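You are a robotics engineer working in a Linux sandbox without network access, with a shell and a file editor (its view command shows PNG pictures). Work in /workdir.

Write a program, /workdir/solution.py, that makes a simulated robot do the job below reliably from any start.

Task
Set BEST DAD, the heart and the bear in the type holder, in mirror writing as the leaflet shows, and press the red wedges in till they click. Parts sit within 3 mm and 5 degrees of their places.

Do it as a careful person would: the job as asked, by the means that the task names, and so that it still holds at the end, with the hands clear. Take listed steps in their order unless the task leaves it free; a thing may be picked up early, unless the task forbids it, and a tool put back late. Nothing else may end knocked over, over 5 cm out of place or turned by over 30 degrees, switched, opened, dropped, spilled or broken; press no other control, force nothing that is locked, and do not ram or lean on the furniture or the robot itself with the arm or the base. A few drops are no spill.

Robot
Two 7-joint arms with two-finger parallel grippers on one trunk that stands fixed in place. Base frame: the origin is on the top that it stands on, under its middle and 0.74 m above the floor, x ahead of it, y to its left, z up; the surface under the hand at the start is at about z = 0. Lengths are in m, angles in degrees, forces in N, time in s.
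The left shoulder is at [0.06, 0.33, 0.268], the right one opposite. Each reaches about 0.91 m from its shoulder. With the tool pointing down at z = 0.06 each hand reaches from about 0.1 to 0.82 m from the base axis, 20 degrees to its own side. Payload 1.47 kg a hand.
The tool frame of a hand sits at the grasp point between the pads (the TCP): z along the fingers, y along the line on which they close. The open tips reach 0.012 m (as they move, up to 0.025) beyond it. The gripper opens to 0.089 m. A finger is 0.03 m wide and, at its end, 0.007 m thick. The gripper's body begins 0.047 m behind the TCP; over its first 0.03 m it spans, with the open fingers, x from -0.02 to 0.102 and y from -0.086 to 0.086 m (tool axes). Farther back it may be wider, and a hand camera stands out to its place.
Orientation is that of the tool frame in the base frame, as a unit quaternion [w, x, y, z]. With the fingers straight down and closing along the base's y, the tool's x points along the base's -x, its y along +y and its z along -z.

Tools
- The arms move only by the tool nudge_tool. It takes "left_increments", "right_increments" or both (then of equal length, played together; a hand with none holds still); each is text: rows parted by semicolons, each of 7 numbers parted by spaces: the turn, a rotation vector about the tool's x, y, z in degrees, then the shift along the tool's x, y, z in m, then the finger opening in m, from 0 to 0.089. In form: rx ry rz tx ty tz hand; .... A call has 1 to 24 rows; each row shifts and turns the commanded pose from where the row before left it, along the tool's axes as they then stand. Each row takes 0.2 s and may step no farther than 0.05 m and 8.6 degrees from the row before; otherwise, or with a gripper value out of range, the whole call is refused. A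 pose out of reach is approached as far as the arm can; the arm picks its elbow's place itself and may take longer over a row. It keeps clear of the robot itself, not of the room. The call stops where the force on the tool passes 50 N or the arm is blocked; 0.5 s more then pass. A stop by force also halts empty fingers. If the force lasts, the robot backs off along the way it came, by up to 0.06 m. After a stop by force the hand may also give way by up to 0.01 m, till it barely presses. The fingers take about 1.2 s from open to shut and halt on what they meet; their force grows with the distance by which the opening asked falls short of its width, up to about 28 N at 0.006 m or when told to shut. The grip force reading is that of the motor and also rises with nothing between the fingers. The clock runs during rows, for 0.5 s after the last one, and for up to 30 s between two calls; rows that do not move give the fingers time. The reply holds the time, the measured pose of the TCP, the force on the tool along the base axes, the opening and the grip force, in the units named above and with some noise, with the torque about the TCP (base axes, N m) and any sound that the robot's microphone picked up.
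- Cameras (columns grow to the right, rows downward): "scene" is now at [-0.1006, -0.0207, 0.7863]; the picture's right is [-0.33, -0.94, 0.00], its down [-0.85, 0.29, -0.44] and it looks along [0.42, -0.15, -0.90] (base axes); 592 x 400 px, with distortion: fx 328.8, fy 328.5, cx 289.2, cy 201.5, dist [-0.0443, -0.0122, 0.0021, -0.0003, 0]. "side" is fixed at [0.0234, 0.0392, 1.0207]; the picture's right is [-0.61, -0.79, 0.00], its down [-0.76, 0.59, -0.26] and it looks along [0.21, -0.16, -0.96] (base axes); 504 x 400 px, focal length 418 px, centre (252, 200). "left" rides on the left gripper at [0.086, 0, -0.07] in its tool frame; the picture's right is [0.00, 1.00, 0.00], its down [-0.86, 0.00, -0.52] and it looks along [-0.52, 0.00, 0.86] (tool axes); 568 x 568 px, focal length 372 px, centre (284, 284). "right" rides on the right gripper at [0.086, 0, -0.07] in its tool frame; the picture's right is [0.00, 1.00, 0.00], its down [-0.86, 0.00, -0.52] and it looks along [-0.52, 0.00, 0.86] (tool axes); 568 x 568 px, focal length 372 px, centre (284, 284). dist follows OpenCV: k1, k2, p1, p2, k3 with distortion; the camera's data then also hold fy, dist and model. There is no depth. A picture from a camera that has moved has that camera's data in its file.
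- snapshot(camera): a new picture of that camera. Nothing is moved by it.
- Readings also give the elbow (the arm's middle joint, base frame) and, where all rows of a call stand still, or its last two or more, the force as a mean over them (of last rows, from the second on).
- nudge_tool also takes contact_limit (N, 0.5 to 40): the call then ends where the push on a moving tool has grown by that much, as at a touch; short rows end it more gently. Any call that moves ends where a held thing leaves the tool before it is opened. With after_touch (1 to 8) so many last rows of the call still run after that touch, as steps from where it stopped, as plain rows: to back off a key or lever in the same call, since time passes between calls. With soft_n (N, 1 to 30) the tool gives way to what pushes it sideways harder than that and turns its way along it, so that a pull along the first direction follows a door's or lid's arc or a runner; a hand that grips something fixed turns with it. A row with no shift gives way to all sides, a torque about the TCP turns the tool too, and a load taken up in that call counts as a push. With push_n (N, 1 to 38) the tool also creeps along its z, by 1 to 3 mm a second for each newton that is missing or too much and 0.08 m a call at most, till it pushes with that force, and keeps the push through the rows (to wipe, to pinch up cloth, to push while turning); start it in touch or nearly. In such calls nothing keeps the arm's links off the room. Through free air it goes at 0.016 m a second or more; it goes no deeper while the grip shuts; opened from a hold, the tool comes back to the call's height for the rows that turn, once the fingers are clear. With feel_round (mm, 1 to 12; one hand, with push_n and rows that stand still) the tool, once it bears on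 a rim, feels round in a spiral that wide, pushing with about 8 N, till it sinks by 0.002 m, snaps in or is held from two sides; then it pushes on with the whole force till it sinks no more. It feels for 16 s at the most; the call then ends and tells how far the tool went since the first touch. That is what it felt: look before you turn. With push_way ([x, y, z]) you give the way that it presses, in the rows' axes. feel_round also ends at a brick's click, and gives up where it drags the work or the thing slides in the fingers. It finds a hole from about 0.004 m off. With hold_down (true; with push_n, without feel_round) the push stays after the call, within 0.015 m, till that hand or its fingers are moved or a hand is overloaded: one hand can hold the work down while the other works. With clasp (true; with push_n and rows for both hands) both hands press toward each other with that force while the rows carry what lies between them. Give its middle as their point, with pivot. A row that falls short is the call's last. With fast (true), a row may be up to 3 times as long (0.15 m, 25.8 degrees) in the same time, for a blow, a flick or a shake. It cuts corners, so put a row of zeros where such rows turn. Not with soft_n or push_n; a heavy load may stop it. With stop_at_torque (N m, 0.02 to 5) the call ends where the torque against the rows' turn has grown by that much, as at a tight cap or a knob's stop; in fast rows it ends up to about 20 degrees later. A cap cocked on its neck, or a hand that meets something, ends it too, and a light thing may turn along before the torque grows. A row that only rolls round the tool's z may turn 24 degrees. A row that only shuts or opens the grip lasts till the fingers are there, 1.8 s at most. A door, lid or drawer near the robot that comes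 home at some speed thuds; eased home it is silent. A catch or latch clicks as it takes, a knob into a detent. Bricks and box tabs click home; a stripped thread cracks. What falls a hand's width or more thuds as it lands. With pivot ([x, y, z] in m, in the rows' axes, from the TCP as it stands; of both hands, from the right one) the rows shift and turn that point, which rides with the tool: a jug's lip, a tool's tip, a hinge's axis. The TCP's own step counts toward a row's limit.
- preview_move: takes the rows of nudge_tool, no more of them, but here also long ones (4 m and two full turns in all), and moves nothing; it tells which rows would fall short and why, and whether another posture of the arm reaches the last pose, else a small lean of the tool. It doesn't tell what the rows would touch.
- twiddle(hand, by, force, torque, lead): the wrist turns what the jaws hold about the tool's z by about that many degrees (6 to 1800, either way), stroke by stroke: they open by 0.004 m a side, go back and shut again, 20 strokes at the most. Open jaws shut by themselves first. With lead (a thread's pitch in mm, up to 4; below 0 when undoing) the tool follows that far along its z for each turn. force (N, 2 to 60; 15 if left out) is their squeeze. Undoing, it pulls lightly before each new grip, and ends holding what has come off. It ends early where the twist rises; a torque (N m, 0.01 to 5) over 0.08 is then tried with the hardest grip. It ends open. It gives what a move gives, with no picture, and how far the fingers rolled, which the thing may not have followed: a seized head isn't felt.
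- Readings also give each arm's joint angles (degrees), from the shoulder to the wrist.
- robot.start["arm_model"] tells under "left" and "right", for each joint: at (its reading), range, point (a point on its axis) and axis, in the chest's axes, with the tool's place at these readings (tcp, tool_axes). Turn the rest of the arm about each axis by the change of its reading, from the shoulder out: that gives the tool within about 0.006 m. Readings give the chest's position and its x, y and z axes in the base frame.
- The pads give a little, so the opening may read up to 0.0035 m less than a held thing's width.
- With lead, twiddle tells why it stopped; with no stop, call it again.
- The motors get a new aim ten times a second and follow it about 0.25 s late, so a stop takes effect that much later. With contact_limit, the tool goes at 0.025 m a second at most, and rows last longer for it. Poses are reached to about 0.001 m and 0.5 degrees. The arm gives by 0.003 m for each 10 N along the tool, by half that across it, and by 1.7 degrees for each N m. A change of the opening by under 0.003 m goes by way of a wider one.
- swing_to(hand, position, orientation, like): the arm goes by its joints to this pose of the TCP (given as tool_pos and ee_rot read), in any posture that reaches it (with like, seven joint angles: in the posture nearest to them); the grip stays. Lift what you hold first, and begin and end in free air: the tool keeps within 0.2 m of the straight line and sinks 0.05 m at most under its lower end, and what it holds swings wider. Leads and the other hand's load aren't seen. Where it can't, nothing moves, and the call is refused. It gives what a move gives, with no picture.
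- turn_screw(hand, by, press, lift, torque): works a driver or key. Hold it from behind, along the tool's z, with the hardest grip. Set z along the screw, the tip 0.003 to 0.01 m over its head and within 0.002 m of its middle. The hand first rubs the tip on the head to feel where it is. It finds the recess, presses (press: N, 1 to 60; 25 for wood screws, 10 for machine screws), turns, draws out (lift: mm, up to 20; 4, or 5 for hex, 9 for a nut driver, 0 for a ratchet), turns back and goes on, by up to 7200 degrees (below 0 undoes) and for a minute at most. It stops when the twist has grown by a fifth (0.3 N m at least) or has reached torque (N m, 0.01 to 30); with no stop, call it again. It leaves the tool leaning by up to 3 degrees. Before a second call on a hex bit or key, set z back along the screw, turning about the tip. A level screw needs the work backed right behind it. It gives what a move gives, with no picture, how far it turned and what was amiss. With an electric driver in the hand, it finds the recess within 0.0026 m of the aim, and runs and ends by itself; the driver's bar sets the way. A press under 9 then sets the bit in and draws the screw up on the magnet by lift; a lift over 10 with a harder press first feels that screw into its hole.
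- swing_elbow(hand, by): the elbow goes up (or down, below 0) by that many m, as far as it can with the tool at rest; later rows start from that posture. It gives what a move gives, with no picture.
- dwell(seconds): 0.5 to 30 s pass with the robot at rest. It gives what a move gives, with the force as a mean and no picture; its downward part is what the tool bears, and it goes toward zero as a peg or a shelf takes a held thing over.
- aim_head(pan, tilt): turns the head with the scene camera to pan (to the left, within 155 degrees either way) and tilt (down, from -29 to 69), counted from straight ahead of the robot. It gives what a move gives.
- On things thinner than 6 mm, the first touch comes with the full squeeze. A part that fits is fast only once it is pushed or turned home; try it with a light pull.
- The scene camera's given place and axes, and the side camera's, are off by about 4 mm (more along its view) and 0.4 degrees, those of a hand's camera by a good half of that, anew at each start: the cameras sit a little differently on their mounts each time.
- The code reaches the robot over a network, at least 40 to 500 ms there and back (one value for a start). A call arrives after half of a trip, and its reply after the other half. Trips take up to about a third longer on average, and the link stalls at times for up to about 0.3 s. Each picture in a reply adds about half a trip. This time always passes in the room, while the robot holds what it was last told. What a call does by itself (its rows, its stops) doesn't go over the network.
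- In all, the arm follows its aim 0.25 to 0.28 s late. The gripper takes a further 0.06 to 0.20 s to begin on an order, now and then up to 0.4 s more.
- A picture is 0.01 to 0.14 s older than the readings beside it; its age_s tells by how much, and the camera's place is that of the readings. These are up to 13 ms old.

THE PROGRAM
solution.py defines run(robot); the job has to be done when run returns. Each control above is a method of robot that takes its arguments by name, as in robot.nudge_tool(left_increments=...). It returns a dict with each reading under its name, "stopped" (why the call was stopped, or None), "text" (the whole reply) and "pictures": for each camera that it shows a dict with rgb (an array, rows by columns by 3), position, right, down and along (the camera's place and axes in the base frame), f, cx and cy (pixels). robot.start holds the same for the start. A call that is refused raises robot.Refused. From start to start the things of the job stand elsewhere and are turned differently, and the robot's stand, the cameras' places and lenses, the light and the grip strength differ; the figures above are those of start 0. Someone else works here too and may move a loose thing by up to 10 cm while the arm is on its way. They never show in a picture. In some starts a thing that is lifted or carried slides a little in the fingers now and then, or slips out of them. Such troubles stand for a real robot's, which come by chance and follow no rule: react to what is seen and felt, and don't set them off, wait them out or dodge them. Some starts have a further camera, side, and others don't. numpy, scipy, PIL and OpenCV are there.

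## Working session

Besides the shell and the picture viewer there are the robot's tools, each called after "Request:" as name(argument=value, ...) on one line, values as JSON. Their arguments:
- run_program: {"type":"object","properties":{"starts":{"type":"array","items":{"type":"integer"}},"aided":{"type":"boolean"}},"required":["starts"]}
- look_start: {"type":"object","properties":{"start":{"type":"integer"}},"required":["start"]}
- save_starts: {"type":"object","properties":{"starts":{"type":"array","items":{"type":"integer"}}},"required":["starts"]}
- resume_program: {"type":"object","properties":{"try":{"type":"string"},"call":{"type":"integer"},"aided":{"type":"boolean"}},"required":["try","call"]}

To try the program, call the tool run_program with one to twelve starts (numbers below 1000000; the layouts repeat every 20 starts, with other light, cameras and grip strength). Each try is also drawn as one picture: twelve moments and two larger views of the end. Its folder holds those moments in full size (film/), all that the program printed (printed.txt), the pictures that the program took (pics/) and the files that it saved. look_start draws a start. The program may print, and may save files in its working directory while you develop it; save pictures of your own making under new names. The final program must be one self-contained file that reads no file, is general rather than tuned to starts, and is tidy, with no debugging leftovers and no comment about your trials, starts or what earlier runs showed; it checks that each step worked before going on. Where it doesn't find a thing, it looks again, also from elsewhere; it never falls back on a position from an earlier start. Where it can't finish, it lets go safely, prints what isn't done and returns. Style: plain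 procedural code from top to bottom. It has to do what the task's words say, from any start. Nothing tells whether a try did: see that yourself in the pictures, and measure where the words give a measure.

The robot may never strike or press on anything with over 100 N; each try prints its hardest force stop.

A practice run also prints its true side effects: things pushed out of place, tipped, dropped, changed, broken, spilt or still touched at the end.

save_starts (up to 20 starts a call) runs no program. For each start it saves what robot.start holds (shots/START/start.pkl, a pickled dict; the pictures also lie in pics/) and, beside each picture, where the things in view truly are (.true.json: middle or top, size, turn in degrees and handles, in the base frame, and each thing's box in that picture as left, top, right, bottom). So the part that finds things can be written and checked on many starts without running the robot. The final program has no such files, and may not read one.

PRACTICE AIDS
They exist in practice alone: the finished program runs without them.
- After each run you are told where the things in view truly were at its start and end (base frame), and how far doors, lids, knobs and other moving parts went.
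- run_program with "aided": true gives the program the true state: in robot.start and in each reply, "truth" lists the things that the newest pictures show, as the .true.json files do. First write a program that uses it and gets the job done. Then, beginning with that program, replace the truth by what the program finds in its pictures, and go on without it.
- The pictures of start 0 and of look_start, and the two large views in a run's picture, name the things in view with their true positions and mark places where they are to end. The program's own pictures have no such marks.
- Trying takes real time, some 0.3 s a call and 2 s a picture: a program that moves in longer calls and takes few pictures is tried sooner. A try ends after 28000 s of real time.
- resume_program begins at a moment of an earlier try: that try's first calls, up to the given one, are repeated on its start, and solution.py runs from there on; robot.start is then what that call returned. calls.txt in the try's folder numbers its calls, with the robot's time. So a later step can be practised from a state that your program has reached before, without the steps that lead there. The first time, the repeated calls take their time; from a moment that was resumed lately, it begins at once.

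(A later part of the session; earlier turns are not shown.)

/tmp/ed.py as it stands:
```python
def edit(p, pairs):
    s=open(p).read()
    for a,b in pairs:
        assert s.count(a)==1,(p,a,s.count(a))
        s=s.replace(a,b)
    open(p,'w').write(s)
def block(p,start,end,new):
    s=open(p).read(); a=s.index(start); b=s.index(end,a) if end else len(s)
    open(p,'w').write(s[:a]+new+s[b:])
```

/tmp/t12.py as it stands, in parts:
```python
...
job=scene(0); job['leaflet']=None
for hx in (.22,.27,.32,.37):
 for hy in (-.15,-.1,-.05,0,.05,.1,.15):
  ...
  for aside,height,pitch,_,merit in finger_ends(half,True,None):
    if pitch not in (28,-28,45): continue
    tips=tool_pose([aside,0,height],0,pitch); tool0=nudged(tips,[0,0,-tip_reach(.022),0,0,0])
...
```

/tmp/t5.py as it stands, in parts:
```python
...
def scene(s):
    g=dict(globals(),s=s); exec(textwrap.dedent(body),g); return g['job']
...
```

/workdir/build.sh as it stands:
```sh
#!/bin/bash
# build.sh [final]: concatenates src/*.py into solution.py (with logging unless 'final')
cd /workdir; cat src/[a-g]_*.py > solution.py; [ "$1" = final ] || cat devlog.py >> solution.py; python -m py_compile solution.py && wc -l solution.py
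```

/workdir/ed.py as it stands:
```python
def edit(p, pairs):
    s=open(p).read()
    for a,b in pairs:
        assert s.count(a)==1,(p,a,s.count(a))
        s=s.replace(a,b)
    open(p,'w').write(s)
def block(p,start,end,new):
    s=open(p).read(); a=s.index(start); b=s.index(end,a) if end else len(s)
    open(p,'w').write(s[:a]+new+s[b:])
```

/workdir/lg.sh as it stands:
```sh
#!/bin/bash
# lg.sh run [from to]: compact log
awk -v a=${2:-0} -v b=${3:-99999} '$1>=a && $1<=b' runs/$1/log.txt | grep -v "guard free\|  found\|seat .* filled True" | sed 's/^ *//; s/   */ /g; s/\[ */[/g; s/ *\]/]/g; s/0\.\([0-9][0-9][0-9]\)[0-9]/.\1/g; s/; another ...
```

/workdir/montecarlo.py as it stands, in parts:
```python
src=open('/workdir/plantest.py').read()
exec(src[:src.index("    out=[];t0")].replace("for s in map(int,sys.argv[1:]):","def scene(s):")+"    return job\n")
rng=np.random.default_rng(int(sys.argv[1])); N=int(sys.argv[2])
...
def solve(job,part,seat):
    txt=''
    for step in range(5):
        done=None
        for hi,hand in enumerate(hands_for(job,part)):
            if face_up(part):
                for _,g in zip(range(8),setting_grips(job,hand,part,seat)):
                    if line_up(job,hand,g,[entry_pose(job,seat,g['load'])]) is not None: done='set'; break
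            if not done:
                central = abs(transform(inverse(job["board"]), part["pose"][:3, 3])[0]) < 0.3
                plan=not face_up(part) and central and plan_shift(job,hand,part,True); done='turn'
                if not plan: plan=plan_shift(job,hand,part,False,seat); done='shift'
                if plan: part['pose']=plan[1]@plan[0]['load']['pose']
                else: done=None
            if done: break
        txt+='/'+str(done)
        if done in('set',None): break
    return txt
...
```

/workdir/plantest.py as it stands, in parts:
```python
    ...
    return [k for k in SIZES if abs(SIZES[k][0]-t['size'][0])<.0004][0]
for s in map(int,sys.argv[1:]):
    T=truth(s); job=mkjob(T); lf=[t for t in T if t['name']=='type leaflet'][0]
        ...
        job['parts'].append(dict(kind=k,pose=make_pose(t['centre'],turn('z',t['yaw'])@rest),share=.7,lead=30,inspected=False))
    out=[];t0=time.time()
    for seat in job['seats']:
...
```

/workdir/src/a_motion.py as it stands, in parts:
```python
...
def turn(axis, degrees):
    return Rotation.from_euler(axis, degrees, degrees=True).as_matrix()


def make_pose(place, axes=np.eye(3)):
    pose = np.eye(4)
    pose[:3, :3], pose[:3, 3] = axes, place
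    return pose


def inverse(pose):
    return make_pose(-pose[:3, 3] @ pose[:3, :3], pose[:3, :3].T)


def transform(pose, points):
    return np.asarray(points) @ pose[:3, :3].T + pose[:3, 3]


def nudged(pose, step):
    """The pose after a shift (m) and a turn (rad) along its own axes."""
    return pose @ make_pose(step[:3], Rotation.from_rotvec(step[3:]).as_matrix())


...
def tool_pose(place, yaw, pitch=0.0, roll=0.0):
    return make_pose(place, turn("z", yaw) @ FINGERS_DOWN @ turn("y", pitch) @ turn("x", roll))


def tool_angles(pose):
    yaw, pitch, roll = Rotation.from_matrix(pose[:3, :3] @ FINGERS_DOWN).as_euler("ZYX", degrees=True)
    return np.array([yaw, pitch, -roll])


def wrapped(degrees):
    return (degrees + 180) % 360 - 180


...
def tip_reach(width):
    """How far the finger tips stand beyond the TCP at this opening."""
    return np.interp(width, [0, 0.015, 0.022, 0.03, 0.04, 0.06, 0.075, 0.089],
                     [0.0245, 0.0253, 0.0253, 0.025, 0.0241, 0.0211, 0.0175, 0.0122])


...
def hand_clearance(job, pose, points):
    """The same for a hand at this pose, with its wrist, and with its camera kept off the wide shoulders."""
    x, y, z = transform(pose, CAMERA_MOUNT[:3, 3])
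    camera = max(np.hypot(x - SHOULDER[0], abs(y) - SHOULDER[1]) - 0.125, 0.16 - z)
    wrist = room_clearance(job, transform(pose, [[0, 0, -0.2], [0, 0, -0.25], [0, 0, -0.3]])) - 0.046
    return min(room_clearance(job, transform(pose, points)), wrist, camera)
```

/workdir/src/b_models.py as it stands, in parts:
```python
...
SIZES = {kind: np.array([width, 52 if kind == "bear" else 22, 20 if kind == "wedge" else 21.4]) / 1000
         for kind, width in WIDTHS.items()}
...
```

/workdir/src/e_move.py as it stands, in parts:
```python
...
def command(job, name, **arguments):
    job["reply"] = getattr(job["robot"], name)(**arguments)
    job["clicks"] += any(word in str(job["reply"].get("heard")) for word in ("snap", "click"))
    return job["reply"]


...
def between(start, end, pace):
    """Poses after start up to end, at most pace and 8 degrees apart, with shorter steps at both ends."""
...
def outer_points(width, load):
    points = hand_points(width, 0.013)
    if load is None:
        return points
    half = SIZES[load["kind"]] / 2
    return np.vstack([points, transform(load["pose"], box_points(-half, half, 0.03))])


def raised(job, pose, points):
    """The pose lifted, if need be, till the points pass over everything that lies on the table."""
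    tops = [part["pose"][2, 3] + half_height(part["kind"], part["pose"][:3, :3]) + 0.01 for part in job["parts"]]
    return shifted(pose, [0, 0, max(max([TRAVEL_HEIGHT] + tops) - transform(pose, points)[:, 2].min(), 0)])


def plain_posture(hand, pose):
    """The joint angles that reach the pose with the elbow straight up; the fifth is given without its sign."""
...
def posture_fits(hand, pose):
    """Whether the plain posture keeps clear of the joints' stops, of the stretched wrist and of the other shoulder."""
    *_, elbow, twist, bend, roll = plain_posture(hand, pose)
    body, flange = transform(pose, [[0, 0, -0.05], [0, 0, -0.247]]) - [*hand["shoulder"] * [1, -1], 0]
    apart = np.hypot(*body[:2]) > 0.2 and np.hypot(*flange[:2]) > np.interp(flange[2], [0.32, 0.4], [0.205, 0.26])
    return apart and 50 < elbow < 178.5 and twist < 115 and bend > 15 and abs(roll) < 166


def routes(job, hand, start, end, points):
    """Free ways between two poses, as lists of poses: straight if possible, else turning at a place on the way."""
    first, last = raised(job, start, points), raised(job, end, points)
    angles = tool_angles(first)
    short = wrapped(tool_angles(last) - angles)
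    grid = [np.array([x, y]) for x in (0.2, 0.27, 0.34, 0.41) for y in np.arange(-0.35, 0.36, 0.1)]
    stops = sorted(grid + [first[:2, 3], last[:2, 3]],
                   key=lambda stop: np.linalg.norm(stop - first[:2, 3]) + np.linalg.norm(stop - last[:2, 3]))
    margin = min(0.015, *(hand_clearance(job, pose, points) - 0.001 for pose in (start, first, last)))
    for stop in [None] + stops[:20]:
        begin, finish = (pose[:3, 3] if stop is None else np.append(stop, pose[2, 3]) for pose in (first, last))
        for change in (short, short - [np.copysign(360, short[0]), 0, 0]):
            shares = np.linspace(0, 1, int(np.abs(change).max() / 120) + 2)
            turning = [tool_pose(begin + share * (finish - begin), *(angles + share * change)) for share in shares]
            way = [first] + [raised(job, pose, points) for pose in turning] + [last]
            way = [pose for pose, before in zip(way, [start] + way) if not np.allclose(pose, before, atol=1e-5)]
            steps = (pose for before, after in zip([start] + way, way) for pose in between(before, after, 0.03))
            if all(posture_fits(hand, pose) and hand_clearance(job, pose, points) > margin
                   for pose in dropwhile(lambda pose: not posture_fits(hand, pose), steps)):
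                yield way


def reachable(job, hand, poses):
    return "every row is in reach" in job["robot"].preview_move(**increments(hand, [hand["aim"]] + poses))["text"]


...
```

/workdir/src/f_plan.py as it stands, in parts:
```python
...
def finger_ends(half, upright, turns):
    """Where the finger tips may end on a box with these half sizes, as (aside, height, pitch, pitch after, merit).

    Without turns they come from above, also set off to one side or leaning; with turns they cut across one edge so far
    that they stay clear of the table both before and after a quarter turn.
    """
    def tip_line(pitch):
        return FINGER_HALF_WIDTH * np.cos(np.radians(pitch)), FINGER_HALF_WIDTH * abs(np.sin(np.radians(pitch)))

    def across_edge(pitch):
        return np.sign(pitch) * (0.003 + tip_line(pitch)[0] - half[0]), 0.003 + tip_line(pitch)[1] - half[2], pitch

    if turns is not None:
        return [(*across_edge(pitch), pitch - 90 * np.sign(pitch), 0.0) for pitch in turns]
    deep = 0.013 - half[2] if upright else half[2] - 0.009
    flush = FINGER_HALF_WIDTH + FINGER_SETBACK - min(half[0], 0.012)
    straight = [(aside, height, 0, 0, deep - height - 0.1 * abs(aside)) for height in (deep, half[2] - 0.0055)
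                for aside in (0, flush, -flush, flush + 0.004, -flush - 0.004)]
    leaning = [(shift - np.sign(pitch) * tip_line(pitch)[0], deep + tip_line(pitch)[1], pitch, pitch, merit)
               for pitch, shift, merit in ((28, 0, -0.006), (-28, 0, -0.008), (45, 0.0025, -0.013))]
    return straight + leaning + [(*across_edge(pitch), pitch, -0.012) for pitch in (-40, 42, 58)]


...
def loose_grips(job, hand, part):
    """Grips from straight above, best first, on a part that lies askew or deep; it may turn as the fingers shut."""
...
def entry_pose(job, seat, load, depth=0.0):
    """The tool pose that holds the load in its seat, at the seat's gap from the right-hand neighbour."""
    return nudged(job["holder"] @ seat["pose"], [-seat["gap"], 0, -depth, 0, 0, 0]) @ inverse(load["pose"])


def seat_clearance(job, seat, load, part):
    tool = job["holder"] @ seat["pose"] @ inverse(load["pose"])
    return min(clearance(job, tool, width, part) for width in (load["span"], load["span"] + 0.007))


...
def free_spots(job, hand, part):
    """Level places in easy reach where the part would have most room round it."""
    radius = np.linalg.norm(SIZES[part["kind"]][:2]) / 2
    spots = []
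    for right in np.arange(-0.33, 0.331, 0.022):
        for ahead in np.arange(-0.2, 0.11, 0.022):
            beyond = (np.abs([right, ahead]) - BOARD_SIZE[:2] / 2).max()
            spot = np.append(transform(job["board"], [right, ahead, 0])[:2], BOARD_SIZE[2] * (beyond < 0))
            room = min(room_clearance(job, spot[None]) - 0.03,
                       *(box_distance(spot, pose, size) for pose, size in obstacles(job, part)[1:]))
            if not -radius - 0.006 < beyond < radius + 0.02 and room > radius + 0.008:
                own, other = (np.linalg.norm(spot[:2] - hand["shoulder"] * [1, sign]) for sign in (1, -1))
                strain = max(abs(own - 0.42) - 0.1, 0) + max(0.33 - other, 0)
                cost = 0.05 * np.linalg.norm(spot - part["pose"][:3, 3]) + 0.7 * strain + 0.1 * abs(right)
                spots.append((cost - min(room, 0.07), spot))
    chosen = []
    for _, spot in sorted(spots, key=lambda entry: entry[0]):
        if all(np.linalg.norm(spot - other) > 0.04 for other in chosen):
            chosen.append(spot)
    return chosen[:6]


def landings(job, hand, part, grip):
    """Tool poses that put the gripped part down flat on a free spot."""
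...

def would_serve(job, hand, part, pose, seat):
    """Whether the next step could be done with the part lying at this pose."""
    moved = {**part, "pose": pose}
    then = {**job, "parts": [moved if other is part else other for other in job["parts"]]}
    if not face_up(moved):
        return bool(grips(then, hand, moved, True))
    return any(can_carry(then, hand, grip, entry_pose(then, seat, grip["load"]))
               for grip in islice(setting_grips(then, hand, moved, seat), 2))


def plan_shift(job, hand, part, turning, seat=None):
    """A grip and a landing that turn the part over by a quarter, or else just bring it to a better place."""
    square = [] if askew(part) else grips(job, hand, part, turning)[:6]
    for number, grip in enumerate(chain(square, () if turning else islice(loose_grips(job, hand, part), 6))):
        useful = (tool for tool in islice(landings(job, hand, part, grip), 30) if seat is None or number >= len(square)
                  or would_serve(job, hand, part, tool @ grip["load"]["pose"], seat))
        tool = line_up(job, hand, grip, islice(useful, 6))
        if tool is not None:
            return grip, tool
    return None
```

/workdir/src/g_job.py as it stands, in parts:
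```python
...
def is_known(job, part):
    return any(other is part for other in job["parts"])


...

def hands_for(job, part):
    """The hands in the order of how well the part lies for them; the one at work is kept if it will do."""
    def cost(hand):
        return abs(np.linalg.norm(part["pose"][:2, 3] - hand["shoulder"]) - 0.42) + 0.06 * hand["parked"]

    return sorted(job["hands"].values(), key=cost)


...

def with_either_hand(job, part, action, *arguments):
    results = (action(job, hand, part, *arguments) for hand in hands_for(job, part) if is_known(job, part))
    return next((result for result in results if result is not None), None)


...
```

```bash
cd /workdir && python - <<'E'
from ed import *
edit('src/f_plan.py',[('''((28, 0, -0.006), (-28, 0, -0.008), (45, 0.0025, -0.013))]''','''((28, 0, -0.006), (-28, 0, -0.008), (45, 0.0025, -0.013), (-22, -0.004, -0.014), (22, 0.004, -0.014))]''')])
E
sed -i 's/(28,-28,45)/(28,-28,45,22,-22)/; s/for hx in (.22,.27,.32,.37)/for hx in (.22,)/' /tmp/t12.py; python /tmp/t12.py; sed -i 's/(-22, -0.004, -0.014), (22, 0.004, -0.014)/(-22, 0.004, -0.014), (22, -0.004, -0.014)/' src/f_plan.py; python /tmp/t12.py
```

```text
[(np.float64(0.22), np.float64(-0.05)), (np.float64(0.27), np.float64(0.0)), (np.float64(0.27), np.float64(0.05)), (np.float64(0.27), np.float64(0.1)), (np.float64(0.32), np.float64(-0.1)), (np.float64(0.32), np.float64(0.0)), (np.float64(0.32), np.float64(0.1))]
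0.22 -0.15 []
0.22 -0.1 []
0.22 -0.05 ['l90/-28(1.8)', 'l90/-22(0.5)']
0.22 0 ['l90/-28(1.8)', 'l90/-22(0.5)']
0.22 0.05 ['l90/-28(1.8)', 'l90/-22(0.5)', 'l-90/22(0.5)']
0.22 0.1 ['l-90/28(1.8)', 'l90/-28(1.8)', 'l90/-22(0.5)', 'l-90/22(0.5)']
0.22 0.15 ['l-90/28(1.8)', 'l90/-28(1.8)', 'l90/-22(0.5)', 'l-90/22(0.5)']
[(np.float64(0.22), np.float64(-0.05)), (np.float64(0.27), np.float64(0.0)), (np.float64(0.27), np.float64(0.05)), (np.float64(0.27), np.float64(0.1)), (np.float64(0.32), np.float64(-0.1)), (np.float64(0.32), np.float64(0.0)), (np.float64(0.32), np.float64(0.1))]
0.22 -0.15 []
0.22 -0.1 []
0.22 -0.05 ['l90/-28(1.8)']
0.22 0 ['l90/-28(1.8)']
0.22 0.05 ['l90/-28(1.8)']
0.22 0.1 ['l-90/28(1.8)', 'l90/-28(1.8)']
0.22 0.15 ['l-90/28(1.8)', 'l90/-28(1.8)']
```

```bash
cd /workdir && sed -i 's/, (-22, 0.004, -0.014), (22, -0.004, -0.014)//' src/f_plan.py && cat > /tmp/t13.py <<'E'
src=open('/workdir/plantest.py').read()
exec(src[:src.index("    out=[];t0")].replace("for s in map(int,sys.argv[1:]):","def scene(s):")+"    return job\n")
job=scene(0); job['leaflet']=None
for hx,hy in ((.22,-.1),(.22,-.05),(.27,0)):
  job['holder'][:2,3]=job['board'][:2,3]=hx,hy
  part=[p for p in job['parts'] if p['kind']=='wedge'][0]
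  job['parts']=[part]; part['pose']=make_pose([0.25,0.3,0.019],turn('z',20))
  k=10; seat=job['seats'][k]
  for q in job['seats'][:k]: q['filled']=True
  half=SIZES['wedge']/2; out=[]
  for pitch,shift in ((28,0),(-28,0),(45,.0025),(36,.006),(-36,-.006)):
    aside=shift-np.sign(pitch)*.015*np.cos(np.radians(pitch)); height=.003+.015*abs(np.sin(np.radians(pitch)))
    tips=tool_pose([aside,0,height],0,pitch); tool0=nudged(tips,[0,0,-tip_reach(.022),0,0,0])
    for spin in (0,180):
        load={'kind':'wedge','pose':inverse(tool0)@make_pose([0,0,0],turn('z',spin)),'span':.022}
        e=entry_pose(job,seat,load); sc=seat_clearance(job,seat,load,part)
        if sc<0.0005: continue
        for side,hand in job['hands'].items():
            up=raised(job,e,outer_points(.022,load)); fl=transform(e,[0,0,-.247])
            print(hx,hy,side,np.round(tool_angles(e)),'sc %.1f'%(sc*1000),posture_fits(hand,e),posture_fits(hand,up),np.round(plain_posture(hand,e))[3:],np.round(plain_posture(hand,up))[3:],'apart %.3f'%(np.hypot(*(fl[:2]-hand['shoulder']*[1,-1]))))
E
python /tmp/t13.py
```

```text
0.22 -0.1 left [-90.  28.  -0.] sc 1.8 False False [105.   7.  73. 169.] [103.   7.  77. 169.] apart 0.183
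0.22 -0.1 right [-90.  28.  -0.] sc 1.8 False False [ 174.   83.   12. -105.] [181.  49.  18. -74.] apart 0.558
0.22 -0.1 left [ 90. -28.   0.] sc 1.8 False False [105.   7.  73. -11.] [103.   7.  77. -11.] apart 0.183
0.22 -0.1 right [ 90. -28.   0.] sc 1.8 False False [174.  83.  12.  75.] [181.  49.  18. 106.] apart 0.558
0.22 -0.1 left [90. 45. -0.] sc 1.3 False False [ 146.  138.   22. -155.] [ 146.  128.   18. -144.] apart 0.441
0.22 -0.1 right [90. 45. -0.] sc 1.3 False False [130.  14.  76. 170.] [130.  13.  81. 169.] apart 0.278
0.22 -0.1 left [90. 36. -0.] sc 1.1 False False [ 139.  107.   11. -122.] [139.  80.  10. -94.] apart 0.412
0.22 -0.1 right [90. 36. -0.] sc 1.1 False False [138.  13.  67. 168.] [137.  12.  73. 167.] apart 0.305
0.22 -0.1 left [-90. -36.   0.] sc 1.1 False False [139. 107.  11.  58.] [139.  80.  10.  86.] apart 0.412
0.22 -0.1 right [-90. -36.   0.] sc 1.1 True True [138.  13.  67. -12.] [137.  12.  73. -13.] apart 0.305
0.22 -0.05 left [-90.  28.  -0.] sc 1.8 False False [117.   8.  68. 169.] [116.   8.  72. 168.] apart 0.219
0.22 -0.05 right [-90.  28.  -0.] sc 1.8 False False [161.  80.  10. -99.] [169.  57.  11. -74.] apart 0.510
0.22 -0.05 left [ 90. -28.   0.] sc 1.8 True True [117.   8.  68. -11.] [116.   8.  72. -12.] apart 0.219
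0.22 -0.05 right [ 90. -28.   0.] sc 1.8 False False [161.  80.  10.  81.] [169.  57.  11. 106.] apart 0.510
0.22 -0.05 left [90. 45. -0.] sc 1.3 False False [ 155.  135.   25. -156.] [ 156.  125.   20. -144.] apart 0.489
0.22 -0.05 right [90. 45. -0.] sc 1.3 False False [119.  12.  80. 170.] [119.  12.  85. 169.] apart 0.236
0.22 -0.05 left [90. 36. -0.] sc 1.1 False False [ 149.  115.   13. -132.] [ 150.   91.   11. -106.] apart 0.460
0.22 -0.05 right [90. 36. -0.] sc 1.1 False False [128.  11.  71. 169.] [127.  11.  76. 168.] apart 0.262
0.22 -0.05 left [-90. -36.   0.] sc 1.1 False False [149. 115.  13.  48.] [150.  91.  11.  74.] apart 0.460
0.22 -0.05 right [-90. -36.   0.] sc 1.1 True True [128.  11.  71. -11.] [127.  11.  76. -12.] apart 0.262
0.27 0 left [-90.  28.  -0.] sc 1.8 True True [124.  12.  64. 164.] [123.  12.  69. 163.] apart 0.290
0.27 0 right [-90.  28.  -0.] sc 1.8 False False [150.  75.  13. -98.] [155.  62.  14. -84.] apart 0.479
0.27 0 left [ 90. -28.   0.] sc 1.8 True True [124.  12.  64. -16.] [123.  12.  69. -17.] apart 0.290
0.27 0 right [ 90. -28.   0.] sc 1.8 False False [150.  75.  13.  82.] [155.  62.  14.  96.] apart 0.479
0.27 0 left [90. 45. -0.] sc 1.3 False True [ 160.  117.   30. -151.] [ 161.  108.   27. -139.] apart 0.552
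0.27 0 right [90. 45. -0.] sc 1.3 False True [103.  14.  86. 166.] [103.  14.  90. 166.] apart 0.236
0.27 0 left [90. 36. -0.] sc 1.1 True True [ 156.  104.   19. -133.] [ 159.   90.   18. -116.] apart 0.523
0.27 0 right [90. 36. -0.] sc 1.1 True True [112.  13.  75. 166.] [112.  13.  80. 165.] apart 0.255
0.27 0 left [-90. -36.   0.] sc 1.1 True True [156. 104.  19.  47.] [159.  90.  18.  64.] apart 0.523
0.27 0 right [-90. -36.   0.] sc 1.1 True True [112.  13.  75. -14.] [112.  13.  80. -15.] apart 0.255
```

```bash
cd /workdir && python - <<'E'
from ed import *
edit('src/f_plan.py',[('(45, 0.0025, -0.013))]','(-36, -0.006, -0.013))]'),
('''def would_serve(job, hand, part, pose, seat):
    """Whether the next step could be done with the part lying at this pose."""''','''def would_serve(job, hand, part, pose, seat):
    """Whether this hand could do the next step with the part lying at this pose."""'''),
('''    for number, grip in enumerate(chain(square, () if turning else islice(loose_grips(job, hand, part), 6))):
        useful = (tool for tool in islice(landings(job, hand, part, grip), 30) if seat is None or number >= len(square)
                  or would_serve(job, hand, part, tool @ grip["load"]["pose"], seat))
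''','''    hands = sorted(job["hands"].values(), key=lambda other: other is not hand)
    for grip in chain(square, () if turning or seat and square else islice(loose_grips(job, hand, part), 6)):
        useful = (tool for tool in islice(landings(job, hand, part, grip), 30) if not (seat and square)
                  or any(would_serve(job, taker, part, tool @ grip["load"]["pose"], seat) for taker in hands))
''')])
edit('src/g_job.py',[('''def hands_for(job, part):
    """The hands in the order of how well the part lies for them; the one at work is kept if it will do."""
    def cost(hand):
        return abs(np.linalg.norm(part["pose"][:2, 3] - hand["shoulder"]) - 0.42) + 0.06 * hand["parked"]
''','''def hands_for(job, part, seat=None):
    """The hands in the order of how well the part lies for them; the one at work is kept if it will do."""
    def cost(hand):
        ready = seat is not None and would_serve(job, hand, part, part["pose"], seat)
        return abs(np.linalg.norm(part["pose"][:2, 3] - hand["shoulder"]) - 0.42) + 0.06 * hand["parked"] - ready
'''),
('''def with_either_hand(job, part, action, *arguments):
    results = (action(job, hand, part, *arguments) for hand in hands_for(job, part) if is_known(job, part))
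''','''def with_either_hand(job, part, action, *seat):
    results = (action(job, hand, part, *seat) for hand in hands_for(job, part, *seat) if is_known(job, part))
''')])
block('src/e_move.py','def routes(','def reachable(','''def routes(job, hand, start, end, points):
    """Free ways between two poses, as lists of poses: straight if possible, else turning upright at a place between."""
    first, last = raised(job, start, points), raised(job, end, points)
    angles = tool_angles(first)
    short = wrapped(tool_angles(last) - angles)
    grid = [np.array([x, y]) for x in (0.2, 0.27, 0.34, 0.41) for y in np.arange(-0.35, 0.36, 0.1)]
    stops = sorted(grid + [first[:2, 3], last[:2, 3]],
                   key=lambda stop: np.linalg.norm(stop - first[:2, 3]) + np.linalg.norm(stop - last[:2, 3]))
    margin = min(0.015, *(hand_clearance(job, pose, points) - 0.001 for pose in (start, first, last)))
    leans = (1, 0) if np.abs([angles[1], angles[1] + short[1]]).max() > 5 else (1,)
    for stop, lean, change in product([None] + stops[:20], leans, (short, short - [np.copysign(360, short[0]), 0, 0])):
        begin, finish = (pose[:3, 3] if stop is None else np.append(stop, pose[2, 3]) for pose in (first, last))
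        turning = [tool_pose(begin + share * (finish - begin), *(angles + share * change) * [1, lean, lean])
                   for share in np.linspace(0, 1, int(np.abs(change).max() / 120) + 2)]
        way = [first] + [raised(job, pose, points) for pose in turning] + [last]
        way = [pose for pose, before in zip(way, [start] + way) if not np.allclose(pose, before, atol=1e-5)]
        steps = (pose for before, after in zip([start] + way, way) for pose in between(before, after, 0.03))
        if all(posture_fits(hand, pose) and hand_clearance(job, pose, points) > margin
               for pose in dropwhile(lambda pose: not posture_fits(hand, pose), steps)):
            yield way


''')
E
sed -i 's/hands_for(job,part))/hands_for(job,part,seat))/' plantest.py montecarlo.py
(time python plantest.py 12 7 8 9 16) & (time python plantest.py 0 1 2 3 4 5 6 10 11 13 14 15 17 18 19); wait
```

```text
12 ['B/shift'] 8.6s
7 ['E/shift'] 4.3s
8 ['B/shift/turn', 'S/turn', 'A/shift'] 4.6s
9 ['bear/shift'] 4.8s
16 ['B/shift', 'S/shift/turn', 'T/turn/shift', 'A/turn', 'wedge/shift'] 7.9s
0 ['E/turn'] 5.5s
1 ['B/shift'] 5.5s
2 ['T/shift/turn', 'heart/shift/turn'] 7.5s
3 ['E/shift/turn', 'T/turn', 'heart/shift', 'bear/shift'] 10.3s
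4 ['D/shift2@[ 0.34 -0.18]'] 6.8s
5 ['B/shift/turn', 'S/shift', 'wedge/shift/turn'] 6.9s
6 ['T/shift/turn', 'wedge/turn'] 6.8s
10 ['E/shift2@[0.38 0.39]', 'S/shift', 'wedge/turn'] 7.3s
11 ['T/shift/turn'] 5.0s
13 ['T/shift/turn'] 4.7s
14 [] 4.2s
15 ['T/turn', 'wedge/shift2/turn@[0.16 0.01]'] 5.8s
17 ['T/shift', 'D/shift', 'wedge/shift/turn'] 6.2s
18 ['B/shift/turn'] 5.0s
19 ['D/turn'] 4.9s
real	0m30.655s
user	0m30.216s
sys	0m0.080s

real	1m32.951s
user	1m32.701s
sys	0m0.061s
```

```bash
cd /workdir && ./build.sh && cp -r src bak/src_021 && (nohup python montecarlo.py 1 25 pole col leaf holder any > /tmp/mc1.txt 2>&1 &)
```

```text
1714 solution.py
```

Request:
run_program(starts=[61,63,65,66,67,68])

```text
start 61: the program ran to its end; ended at 901 s after 592 calls; force stops 0; side effects: none; picture: runs/021_start61/film.png
truly, at the start (base frame, m): wood type letter middle [0.102, -0.163, 0.011], turned 109.0 degrees; wood type letter middle [0.216, 0.073, 0.02], turned -165.0 degrees; wood type letter middle [0.289, -0.191, 0.02], turned -158.0 degrees; wood type letter middle [0.127, 0.235, 0.011], turned 62.0 degrees; wood type letter middle [0.279, 0.205, 0.02], turned -63.0 degrees; wood type letter middle [0.2, 0.283, 0.011], turned -19.0 degrees; wood type letter middle [0.216, -0.175, 0.02], turned 14.0 degrees; heart block middle [0.219, 0.173, 0.02], turned -180.0 degrees; bear block middle [0.393, -0.286, 0.011], turned 4.0 degrees; locking wedge middle [0.157, -0.067, 0.01], turned -112.0 degrees; locking wedge middle [0.355, 0.137, 0.019], turned 78.0 degrees; locking wedge middle [0.392, -0.052, 0.019], turned -6.0 degrees; type leaflet middle [0.556, 0.069, 0.133], turned -86.0 degrees; type holder middle [0.32, 0.0, 0.017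], turned -90.0 degrees; setting board middle [0.32, 0.0, 0.008], turned -90.0 degrees; blue t-shirt middle [0.417, -0.529, 0.032], its own corners (two of the hem, then the upper outer ends) [[0.496, -0.524, 0.001], [0.424, -0.533, 0.001], [0.368, -0.431, 0.001], [0.472, -0.606, 0.001]], the middle of its top edge [0.333, -0.507, 0.005], 21% lying open
truly, at the end (base frame, m): wood type letter middle [0.341, -0.076, 0.025], turned -90.0 degrees; wood type letter middle [0.341, -0.059, 0.025], turned -90.0 degrees; wood type letter middle [0.34, -0.044, 0.025], turned -90.0 degrees; wood type letter middle [0.34, -0.028, 0.025], turned -90.0 degrees; wood type letter middle [0.299, -0.036, 0.025], turned -90.0 degrees; wood type letter middle [0.298, -0.056, 0.025], turned -90.0 degrees; wood type letter middle [0.299, -0.076, 0.025], turned -90.0 degrees; heart block middle [0.298, -0.016, 0.025], turned -90.0 degrees; bear block middle [0.319, 0.045, 0.025], turned -90.0 degrees; locking wedge middle [0.341, -0.009, 0.024], turned -91.0 degrees; locking wedge middle [0.32, 0.075, 0.024], turned 90.0 degrees; locking wedge middle [0.299, 0.004, 0.024], turned 90.0 degrees; blue t-shirt middle [0.417, -0.529, 0.032], its own corners (two of the hem, then the upper outer ends) [[0.496, -0.524, 0.001], [0.424, -0.533, 0.001], [0.368, -0.431, 0.001], [0.472, -0.606, 0.001]], the middle of its top edge [0.333, -0.507, 0.005], 21% lying open; guest towel middle [0.447, 0.549, 0.023], its own corners [[0.572, 0.578, 0.001], [0.459, 0.591, 0.004], [0.301, 0.606, 0.003], [0.434, 0.507, 0.017]], 18% lying open
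All parts are set and the three wedges have clicked.

start 63: the program ran to its end; ended at 1230 s after 801 calls; force stops 0; side effects: none; picture: runs/021_start63/film.png
truly, at the start (base frame, m): wood type letter middle [0.393, 0.036, 0.02], turned 150.0 degrees; wood type letter middle [0.447, 0.168, 0.008], turned 166.0 degrees; wood type letter middle [0.319, -0.202, 0.011], turned 18.0 degrees; wood type letter middle [0.186, 0.137, 0.011], turned 89.0 degrees; wood type letter middle [0.176, 0.099, 0.011], turned -159.0 degrees; wood type letter middle [0.315, 0.383, 0.011], turned 14.0 degrees; wood type letter middle [0.226, -0.22, 0.011], turned 144.0 degrees; heart block middle [0.159, 0.207, 0.011], turned -134.0 degrees; bear block middle [0.117, -0.058, 0.011], turned 65.0 degrees; locking wedge middle [0.17, 0.008, 0.01], turned -166.0 degrees; locking wedge middle [0.131, -0.127, 0.01], turned -123.0 degrees; locking wedge middle [0.232, 0.101, 0.019], turned -82.0 degrees; type leaflet middle [0.581, 0.155, 0.133], turned -90.0 degrees; type holder middle [0.32, 0.1, 0.017], turned -90.0 degrees; setting board middle [0.32, 0.1, 0.008], turned -90.0 degrees; blue t-shirt middle [0.417, -0.429, 0.032], its own corners (two of the hem, then the upper outer ends) [[0.496, -0.424, 0.001], [0.424, -0.433, 0.001], [0.368, -0.331, 0.001], [0.472, -0.506, 0.001]], the middle of its top edge [0.333, -0.407, 0.005], 21% lying open
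truly, at the end (base frame, m): wood type letter middle [0.34, 0.024, 0.025], turned -90.0 degrees; wood type letter middle [0.34, 0.041, 0.025], turned -90.0 degrees; wood type letter middle [0.341, 0.057, 0.025], turned -90.0 degrees; wood type letter middle [0.341, 0.073, 0.025], turned -90.0 degrees; wood type letter middle [0.298, 0.065, 0.025], turned -90.0 degrees; wood type letter middle [0.298, 0.045, 0.025], turned -90.0 degrees; wood type letter middle [0.298, 0.025, 0.025], turned -90.0 degrees; heart block middle [0.298, 0.084, 0.025], turned -90.0 degrees; bear block middle [0.319, 0.145, 0.025], turned -90.0 degrees; locking wedge middle [0.319, 0.175, 0.024], turned 90.0 degrees; locking wedge middle [0.34, 0.092, 0.024], turned -90.0 degrees; locking wedge middle [0.298, 0.105, 0.024], turned 90.0 degrees; blue t-shirt middle [0.417, -0.429, 0.032], its own corners (two of the hem, then the upper outer ends) [[0.496, -0.424, 0.001], [0.424, -0.433, 0.001], [0.368, -0.331, 0.001], [0.472, -0.506, 0.001]], the middle of its top edge [0.333, -0.407, 0.005], 21% lying open; guest towel middle [0.447, 0.649, 0.023], its own corners [[0.572, 0.678, 0.001], [0.459, 0.691, 0.004], [0.301, 0.706, 0.003], [0.434, 0.607, 0.017]], 18% lying open
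All parts are set and the three wedges have clicked.

start 65: the program ran to its end; ended at 1136 s after 714 calls; force stops 0; side effects: none; picture: runs/021_start65/film.png
truly, at the start (base frame, m): wood type letter middle [0.458, -0.007, 0.011], turned 81.0 degrees; wood type letter middle [0.249, -0.089, 0.02], turned 28.0 degrees; wood type letter middle [0.217, 0.155, 0.02], turned 153.0 degrees; wood type letter middle [0.423, 0.178, 0.02], turned 139.0 degrees; wood type letter middle [0.157, 0.149, 0.011], turned -15.0 degrees; wood type letter middle [0.12, 0.2, 0.011], turned -124.0 degrees; wood type letter middle [0.386, -0.183, 0.02], turned -161.0 degrees; heart block middle [0.242, -0.287, 0.011], turned -124.0 degrees; bear block middle [0.405, 0.071, 0.02], turned -31.0 degrees; locking wedge middle [0.257, 0.17, 0.019], turned -21.0 degrees; locking wedge middle [0.445, -0.13, 0.009], turned -42.0 degrees; locking wedge middle [0.298, 0.326, 0.01], turned -128.0 degrees; type leaflet middle [0.583, -0.044, 0.133], turned -87.0 degrees; type holder middle [0.32, 0.0, 0.017], turned -90.0 degrees; setting board middle [0.32, 0.0, 0.008], turned -90.0 degrees; guest towel middle [0.447, 0.549, 0.023], its own corners [[0.572, 0.578, 0.001], [0.459, 0.59, 0.004], [0.301, 0.606, 0.003], [0.434, 0.506, 0.017]], 18% lying open
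truly, at the end (base frame, m): wood type letter middle [0.341, -0.076, 0.025], turned -90.0 degrees; wood type letter middle [0.341, -0.059, 0.025], turned -90.0 degrees; wood type letter middle [0.341, -0.044, 0.025], turned -90.0 degrees; wood type letter middle [0.341, -0.028, 0.025], turned -90.0 degrees; wood type letter middle [0.299, -0.036, 0.025], turned -90.0 degrees; wood type letter middle [0.299, -0.056, 0.025], turned -90.0 degrees; wood type letter middle [0.299, -0.076, 0.025], turned -90.0 degrees; heart block middle [0.299, -0.016, 0.025], turned -90.0 degrees; bear block middle [0.32, 0.045, 0.025], turned -90.0 degrees; locking wedge middle [0.341, -0.009, 0.024], turned 90.0 degrees; locking wedge middle [0.32, 0.075, 0.024], turned 90.0 degrees; locking wedge middle [0.299, 0.004, 0.024], turned 90.0 degrees; blue t-shirt middle [0.417, -0.529, 0.032], its own corners (two of the hem, then the upper outer ends) [[0.496, -0.525, 0.001], [0.424, -0.533, 0.001], [0.368, -0.431, 0.001], [0.472, -0.606, 0.001]], the middle of its top edge [0.333, -0.507, 0.005], 21% lying open; guest towel middle [0.447, 0.549, 0.023], its own corners [[0.572, 0.578, 0.001], [0.459, 0.59, 0.004], [0.301, 0.606, 0.003], [0.434, 0.506, 0.017]], 18% lying open
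All parts are set and the three wedges have clicked.

start 66: the program ran to its end; ended at 1134 s after 666 calls; force stops 0; side effects: none; picture: runs/021_start66/film.png
truly, at the start (base frame, m): wood type letter middle [0.122, -0.149, 0.011], turned 27.0 degrees; wood type letter middle [0.415, 0.32, 0.011], turned -143.0 degrees; wood type letter middle [0.319, -0.289, 0.011], turned -62.0 degrees; wood type letter middle [0.196, -0.136, 0.009], turned -129.0 degrees; wood type letter middle [0.285, 0.239, 0.02], turned 135.0 degrees; wood type letter middle [0.225, 0.173, 0.02], turned 48.0 degrees; wood type letter middle [0.219, 0.057, 0.02], turned -36.0 degrees; heart block middle [0.22, -0.161, 0.02], turned -123.0 degrees; bear block middle [0.434, -0.302, 0.011], turned -150.0 degrees; locking wedge middle [0.2, 0.303, 0.01], turned 142.0 degrees; locking wedge middle [0.415, -0.026, 0.019], turned -16.0 degrees; locking wedge middle [0.409, 0.273, 0.009], turned 15.0 degrees; type leaflet middle [0.559, -0.012, 0.133], turned -93.0 degrees; type holder middle [0.32, 0.0, 0.017], turned -90.0 degrees; setting board middle [0.32, 0.0, 0.008], turned -90.0 degrees; guest towel middle [0.447, 0.549, 0.023], its own corners [[0.572, 0.578, 0.001], [0.459, 0.591, 0.004], [0.301, 0.606, 0.003], [0.434, 0.507, 0.017]], 18% lying open
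truly, at the end (base frame, m): wood type letter middle [0.341, -0.076, 0.025], turned -90.0 degrees; wood type letter middle [0.341, -0.059, 0.025], turned -90.0 degrees; wood type letter middle [0.341, -0.044, 0.025], turned -90.0 degrees; wood type letter middle [0.341, -0.028, 0.025], turned -91.0 degrees; wood type letter middle [0.299, -0.076, 0.025], turned -90.0 degrees; wood type letter middle [0.299, -0.056, 0.025], turned -90.0 degrees; wood type letter middle [0.299, -0.036, 0.025], turned -90.0 degrees; heart block middle [0.299, -0.016, 0.025], turned -90.0 degrees; bear block middle [0.32, 0.045, 0.025], turned -90.0 degrees; locking wedge middle [0.299, 0.004, 0.024], turned 90.0 degrees; locking wedge middle [0.341, -0.009, 0.024], turned 90.0 degrees; locking wedge middle [0.32, 0.074, 0.024], turned -90.0 degrees; blue t-shirt middle [0.417, -0.529, 0.032], its own corners (two of the hem, then the upper outer ends) [[0.496, -0.524, 0.001], [0.424, -0.533, 0.001], [0.368, -0.431, 0.001], [0.472, -0.606, 0.001]], the middle of its top edge [0.333, -0.507, 0.005], 21% lying open; guest towel middle [0.447, 0.549, 0.023], its own corners [[0.572, 0.578, 0.001], [0.459, 0.591, 0.004], [0.301, 0.606, 0.003], [0.434, 0.507, 0.017]], 18% lying open
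All parts are set and the three wedges have clicked.

start 67: the program ran to its end; ended at 1489 s after 810 calls; force stops 0; side effects: none; picture: runs/021_start67/film.png
truly, at the start (base frame, m): wood type letter middle [0.231, -0.271, 0.011], turned -156.0 degrees; wood type letter middle [0.186, 0.383, 0.011], turned 110.0 degrees; wood type letter middle [0.294, -0.256, 0.011], turned -178.0 degrees; wood type letter middle [0.323, 0.285, 0.02], turned -156.0 degrees; wood type letter middle [0.173, 0.187, 0.02], turned 121.0 degrees; wood type letter middle [0.341, 0.397, 0.011], turned 163.0 degrees; wood type letter middle [0.243, -0.179, 0.02], turned -153.0 degrees; heart block middle [0.101, 0.077, 0.011], turned -142.0 degrees; bear block middle [0.354, -0.251, 0.011], turned -37.0 degrees; locking wedge middle [0.227, 0.272, 0.019], turned -104.0 degrees; locking wedge middle [0.167, 0.118, 0.019], turned 136.0 degrees; locking wedge middle [0.357, 0.122, 0.019], turned -25.0 degrees; type leaflet middle [0.532, 0.114, 0.133], turned -83.0 degrees; type holder middle [0.27, 0.05, 0.017], turned -90.0 degrees; setting board middle [0.27, 0.05, 0.008], turned -90.0 degrees; guest towel middle [0.397, 0.599, 0.023], its own corners [[0.522, 0.628, 0.001], [0.409, 0.641, 0.004], [0.251, 0.656, 0.003], [0.384, 0.557, 0.017]], 18% lying open
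truly, at the end (base frame, m): wood type letter middle [0.292, -0.026, 0.025], turned -90.0 degrees; wood type letter middle [0.292, -0.009, 0.025], turned -90.0 degrees; wood type letter middle [0.292, 0.006, 0.025], turned -90.0 degrees; wood type letter middle [0.291, 0.022, 0.025], turned -90.0 degrees; wood type letter middle [0.25, -0.026, 0.025], turned -89.0 degrees; wood type letter middle [0.249, -0.005, 0.025], turned -90.0 degrees; wood type letter middle [0.25, 0.015, 0.025], turned -90.0 degrees; heart block middle [0.25, 0.034, 0.025], turned -90.0 degrees; bear block middle [0.271, 0.095, 0.025], turned -90.0 degrees; locking wedge middle [0.249, 0.054, 0.024], turned -90.0 degrees; locking wedge middle [0.27, 0.125, 0.024], turned -90.0 degrees; locking wedge middle [0.291, 0.041, 0.024], turned -90.0 degrees; blue t-shirt middle [0.367, -0.479, 0.032], its own corners (two of the hem, then the upper outer ends) [[0.446, -0.474, 0.001], [0.374, -0.483, 0.001], [0.318, -0.381, 0.001], [0.422, -0.556, 0.001]], the middle of its top edge [0.283, -0.457, 0.005], 21% lying open; guest towel middle [0.397, 0.599, 0.023], its own corners [[0.522, 0.628, 0.001], [0.409, 0.641, 0.004], [0.251, 0.656, 0.003], [0.384, 0.557, 0.017]], 18% lying open
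All parts are set and the three wedges have clicked.

start 68: the program ran to its end; ended at 1042 s after 661 calls; force stops 0; side effects: none; picture: runs/021_start68/film.png
truly, at the start (base frame, m): wood type letter middle [0.4, 0.244, 0.011], turned 96.0 degrees; wood type letter middle [0.328, 0.271, 0.02], turned -159.0 degrees; wood type letter middle [0.399, 0.163, 0.008], turned -174.0 degrees; wood type letter middle [0.32, -0.091, 0.02], turned -171.0 degrees; wood type letter middle [0.232, 0.323, 0.02], turned -124.0 degrees; wood type letter middle [0.119, 0.179, 0.011], turned 124.0 degrees; wood type letter middle [0.364, 0.011, 0.02], turned 88.0 degrees; heart block middle [0.11, 0.027, 0.011], turned -25.0 degrees; bear block middle [0.172, 0.079, 0.02], turned -134.0 degrees; locking wedge middle [0.222, 0.272, 0.019], turned -92.0 degrees; locking wedge middle [0.177, 0.201, 0.019], turned -59.0 degrees; locking wedge middle [0.19, 0.153, 0.019], turned 41.0 degrees; type leaflet middle [0.525, 0.027, 0.133], turned -89.0 degrees; guest towel middle [0.397, 0.649, 0.023], its own corners [[0.522, 0.678, 0.001], [0.409, 0.691, 0.004], [0.251, 0.706, 0.003], [0.384, 0.607, 0.017]], 18% lying open; type holder middle [0.27, 0.1, 0.017], turned -90.0 degrees; setting board middle [0.27, 0.1, 0.008], turned -90.0 degrees
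truly, at the end (base frame, m): wood type letter middle [0.291, 0.024, 0.025], turned -90.0 degrees; wood type letter middle [0.29, 0.041, 0.025], turned -90.0 degrees; wood type letter middle [0.29, 0.056, 0.025], turned -90.0 degrees; wood type letter middle [0.29, 0.072, 0.025], turned -90.0 degrees; wood type letter middle [0.249, 0.064, 0.025], turned -90.0 degrees; wood type letter middle [0.249, 0.044, 0.025], turned -90.0 degrees; wood type letter middle [0.249, 0.024, 0.025], turned -90.0 degrees; heart block middle [0.248, 0.084, 0.025], turned -90.0 degrees; bear block middle [0.27, 0.145, 0.025], turned -90.0 degrees; locking wedge middle [0.291, 0.091, 0.024], turned -90.0 degrees; locking wedge middle [0.27, 0.175, 0.024], turned -90.0 degrees; locking wedge middle [0.249, 0.104, 0.024], turned 90.0 degrees; blue t-shirt middle [0.367, -0.429, 0.032], its own corners (two of the hem, then the upper outer ends) [[0.446, -0.424, 0.001], [0.374, -0.433, 0.001], [0.318, -0.331, 0.001], [0.422, -0.506, 0.001]], the middle of its top edge [0.283, -0.407, 0.005], 21% lying open; guest towel middle [0.397, 0.649, 0.023], its own corners [[0.522, 0.678, 0.001], [0.409, 0.691, 0.004], [0.251, 0.706, 0.003], [0.384, 0.607, 0.017]], 18% lying open; light switch rocker middle [0.683, 0.55, 0.453], turned to 7.0 degrees (shut -7.0, open 7.0)
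truly, parts that move: light switch rocker turns from -7 (shut) to 7 (open) degrees: 7 at the start, 7 to 7 on the way, 7 at the end
All parts are set and the three wedges have clicked.
```

View /workdir/runs/021_start67/film.png

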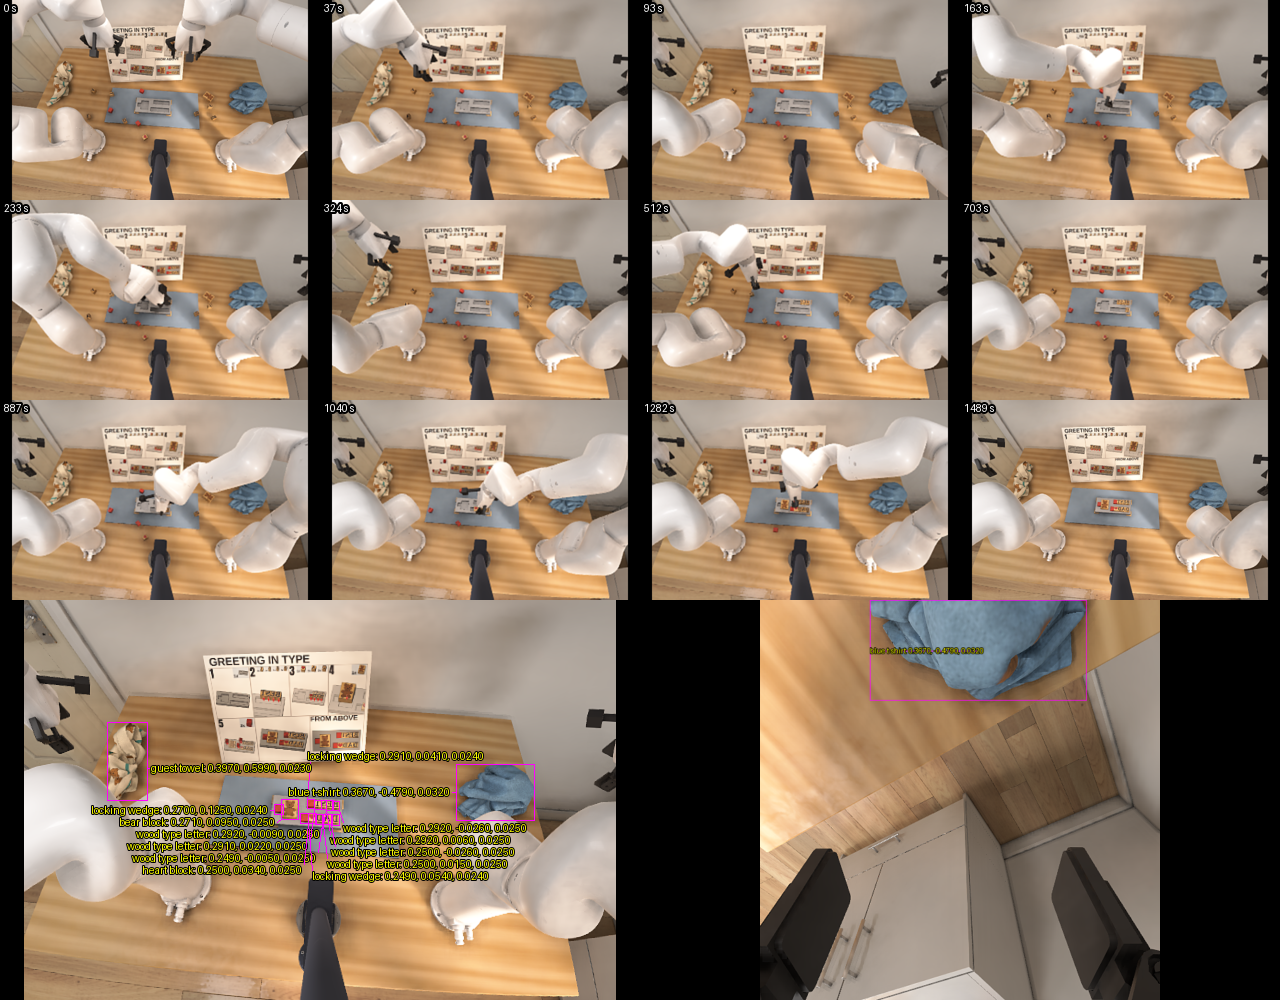

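```bash
cd /workdir; cat /tmp/mc1.txt; for s in 61 63 65; do echo "== $s"; ./lg.sh 021_start$s | grep -v "unreachable\|no travel\|read pic\|hold True\|lowered True\|pick True\|heard snap\|^[0-9.]* advance [A-Za-z]* \(left\|right\)\|settle True\|guard STOP\|sits .* True\|calibrated\|furnishings\|put_down" | cut -c1-170; done
```

```text
pole 0 of 25 []
col 0 of 25 []
leaf 0 of 25 []
holder 0 of 25 []
any 0 of 25 []
== 61
2x 0.0 # unwind
152.2 pick False (.121 -.157 .032 | -162 -40 -0) open 0.030 w .030 in hand [-1.4 -0. 29.]
152.2 advance -> False
152.2 # look_again
174.2 review 4 ............ [3.2e-01 -2.0e-04]
334.3 swing right (.250 .079 .160 | -164 0 -0) [-35 -7 98 127 9 52 -112] [59 1 6 127 0 51 50] off plain 6
730.9 review 4 BESTDADhb... [.319 -.000]
900.7 end calls 385 previews 141 pics 63 cpu 76 {'fit_pose': 8, 'read_part': 54, 'find_parts': 51, 'grips': 5, 'advance': 17, 'look_again': 20, 'set_in': 4}
== 63
2x 0.0 # unwind
216.7 swing right (.249 .080 .160 | 30 0 -0) [-32 -10 94 128 13 52 -115] [42 2 23 127 -1 52 -144] off plain 23
230.4 swing right (.250 .080 .159 | -91 0 -0) [44 2 21 127 0 51 -46] [44 2 21 127 0 51 -23] off plain 21
335.9 swing left (.250 -.079 .159 | 36 0 -0) [-18 40 93 124 -45 66 -97] [60 1 5 127 0 51 -79] off plain 5
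376.9 askew pic 27 2 [0.36 -0.076 0.017] None
381.6 askew pic 28 3 [0.36 -0.076 0.017] None
381.6 advance -> False
381.6 # look_again
403.9 review 4 B........... [.319 .099]
962.0 swing left (.210 -.040 .159 | 120 0 -0) [-5 -24 69 136 27 56 -126] [68 -8 -1 138 0 50 8] off plain 1
1059.6 review 4 BESTDADhb... [.318 0.1]
1128.5 swing right (.250 .080 .160 | 100 0 -0) [-39 -7 103 126 9 52 -112] [52 2 13 127 0 52 145] off plain 13
1229.8 end calls 546 previews 177 pics 78 cpu 94 {'fit_pose': 10, 'read_part': 66, 'find_parts': 51, 'grips': 6, 'set_in': 4, 'advance': 35, 'look_again': 18}
== 65
2x 0.0 # unwind
676.6 swing right (.250 .079 .160 | -15 0 -0) [-37 -8 101 127 9 52 -111] [65 1 0 127 0 51 -100] off plain 0
853.3 review 4 BESTDADhb... [.319 -.000]
1135.6 end calls 495 previews 154 pics 65 cpu 66 {'fit_pose': 8, 'read_part': 44, 'find_parts': 29, 'grips': 5, 'advance': 30, 'lower_into_seat': 3, 'set_in': 4}
```

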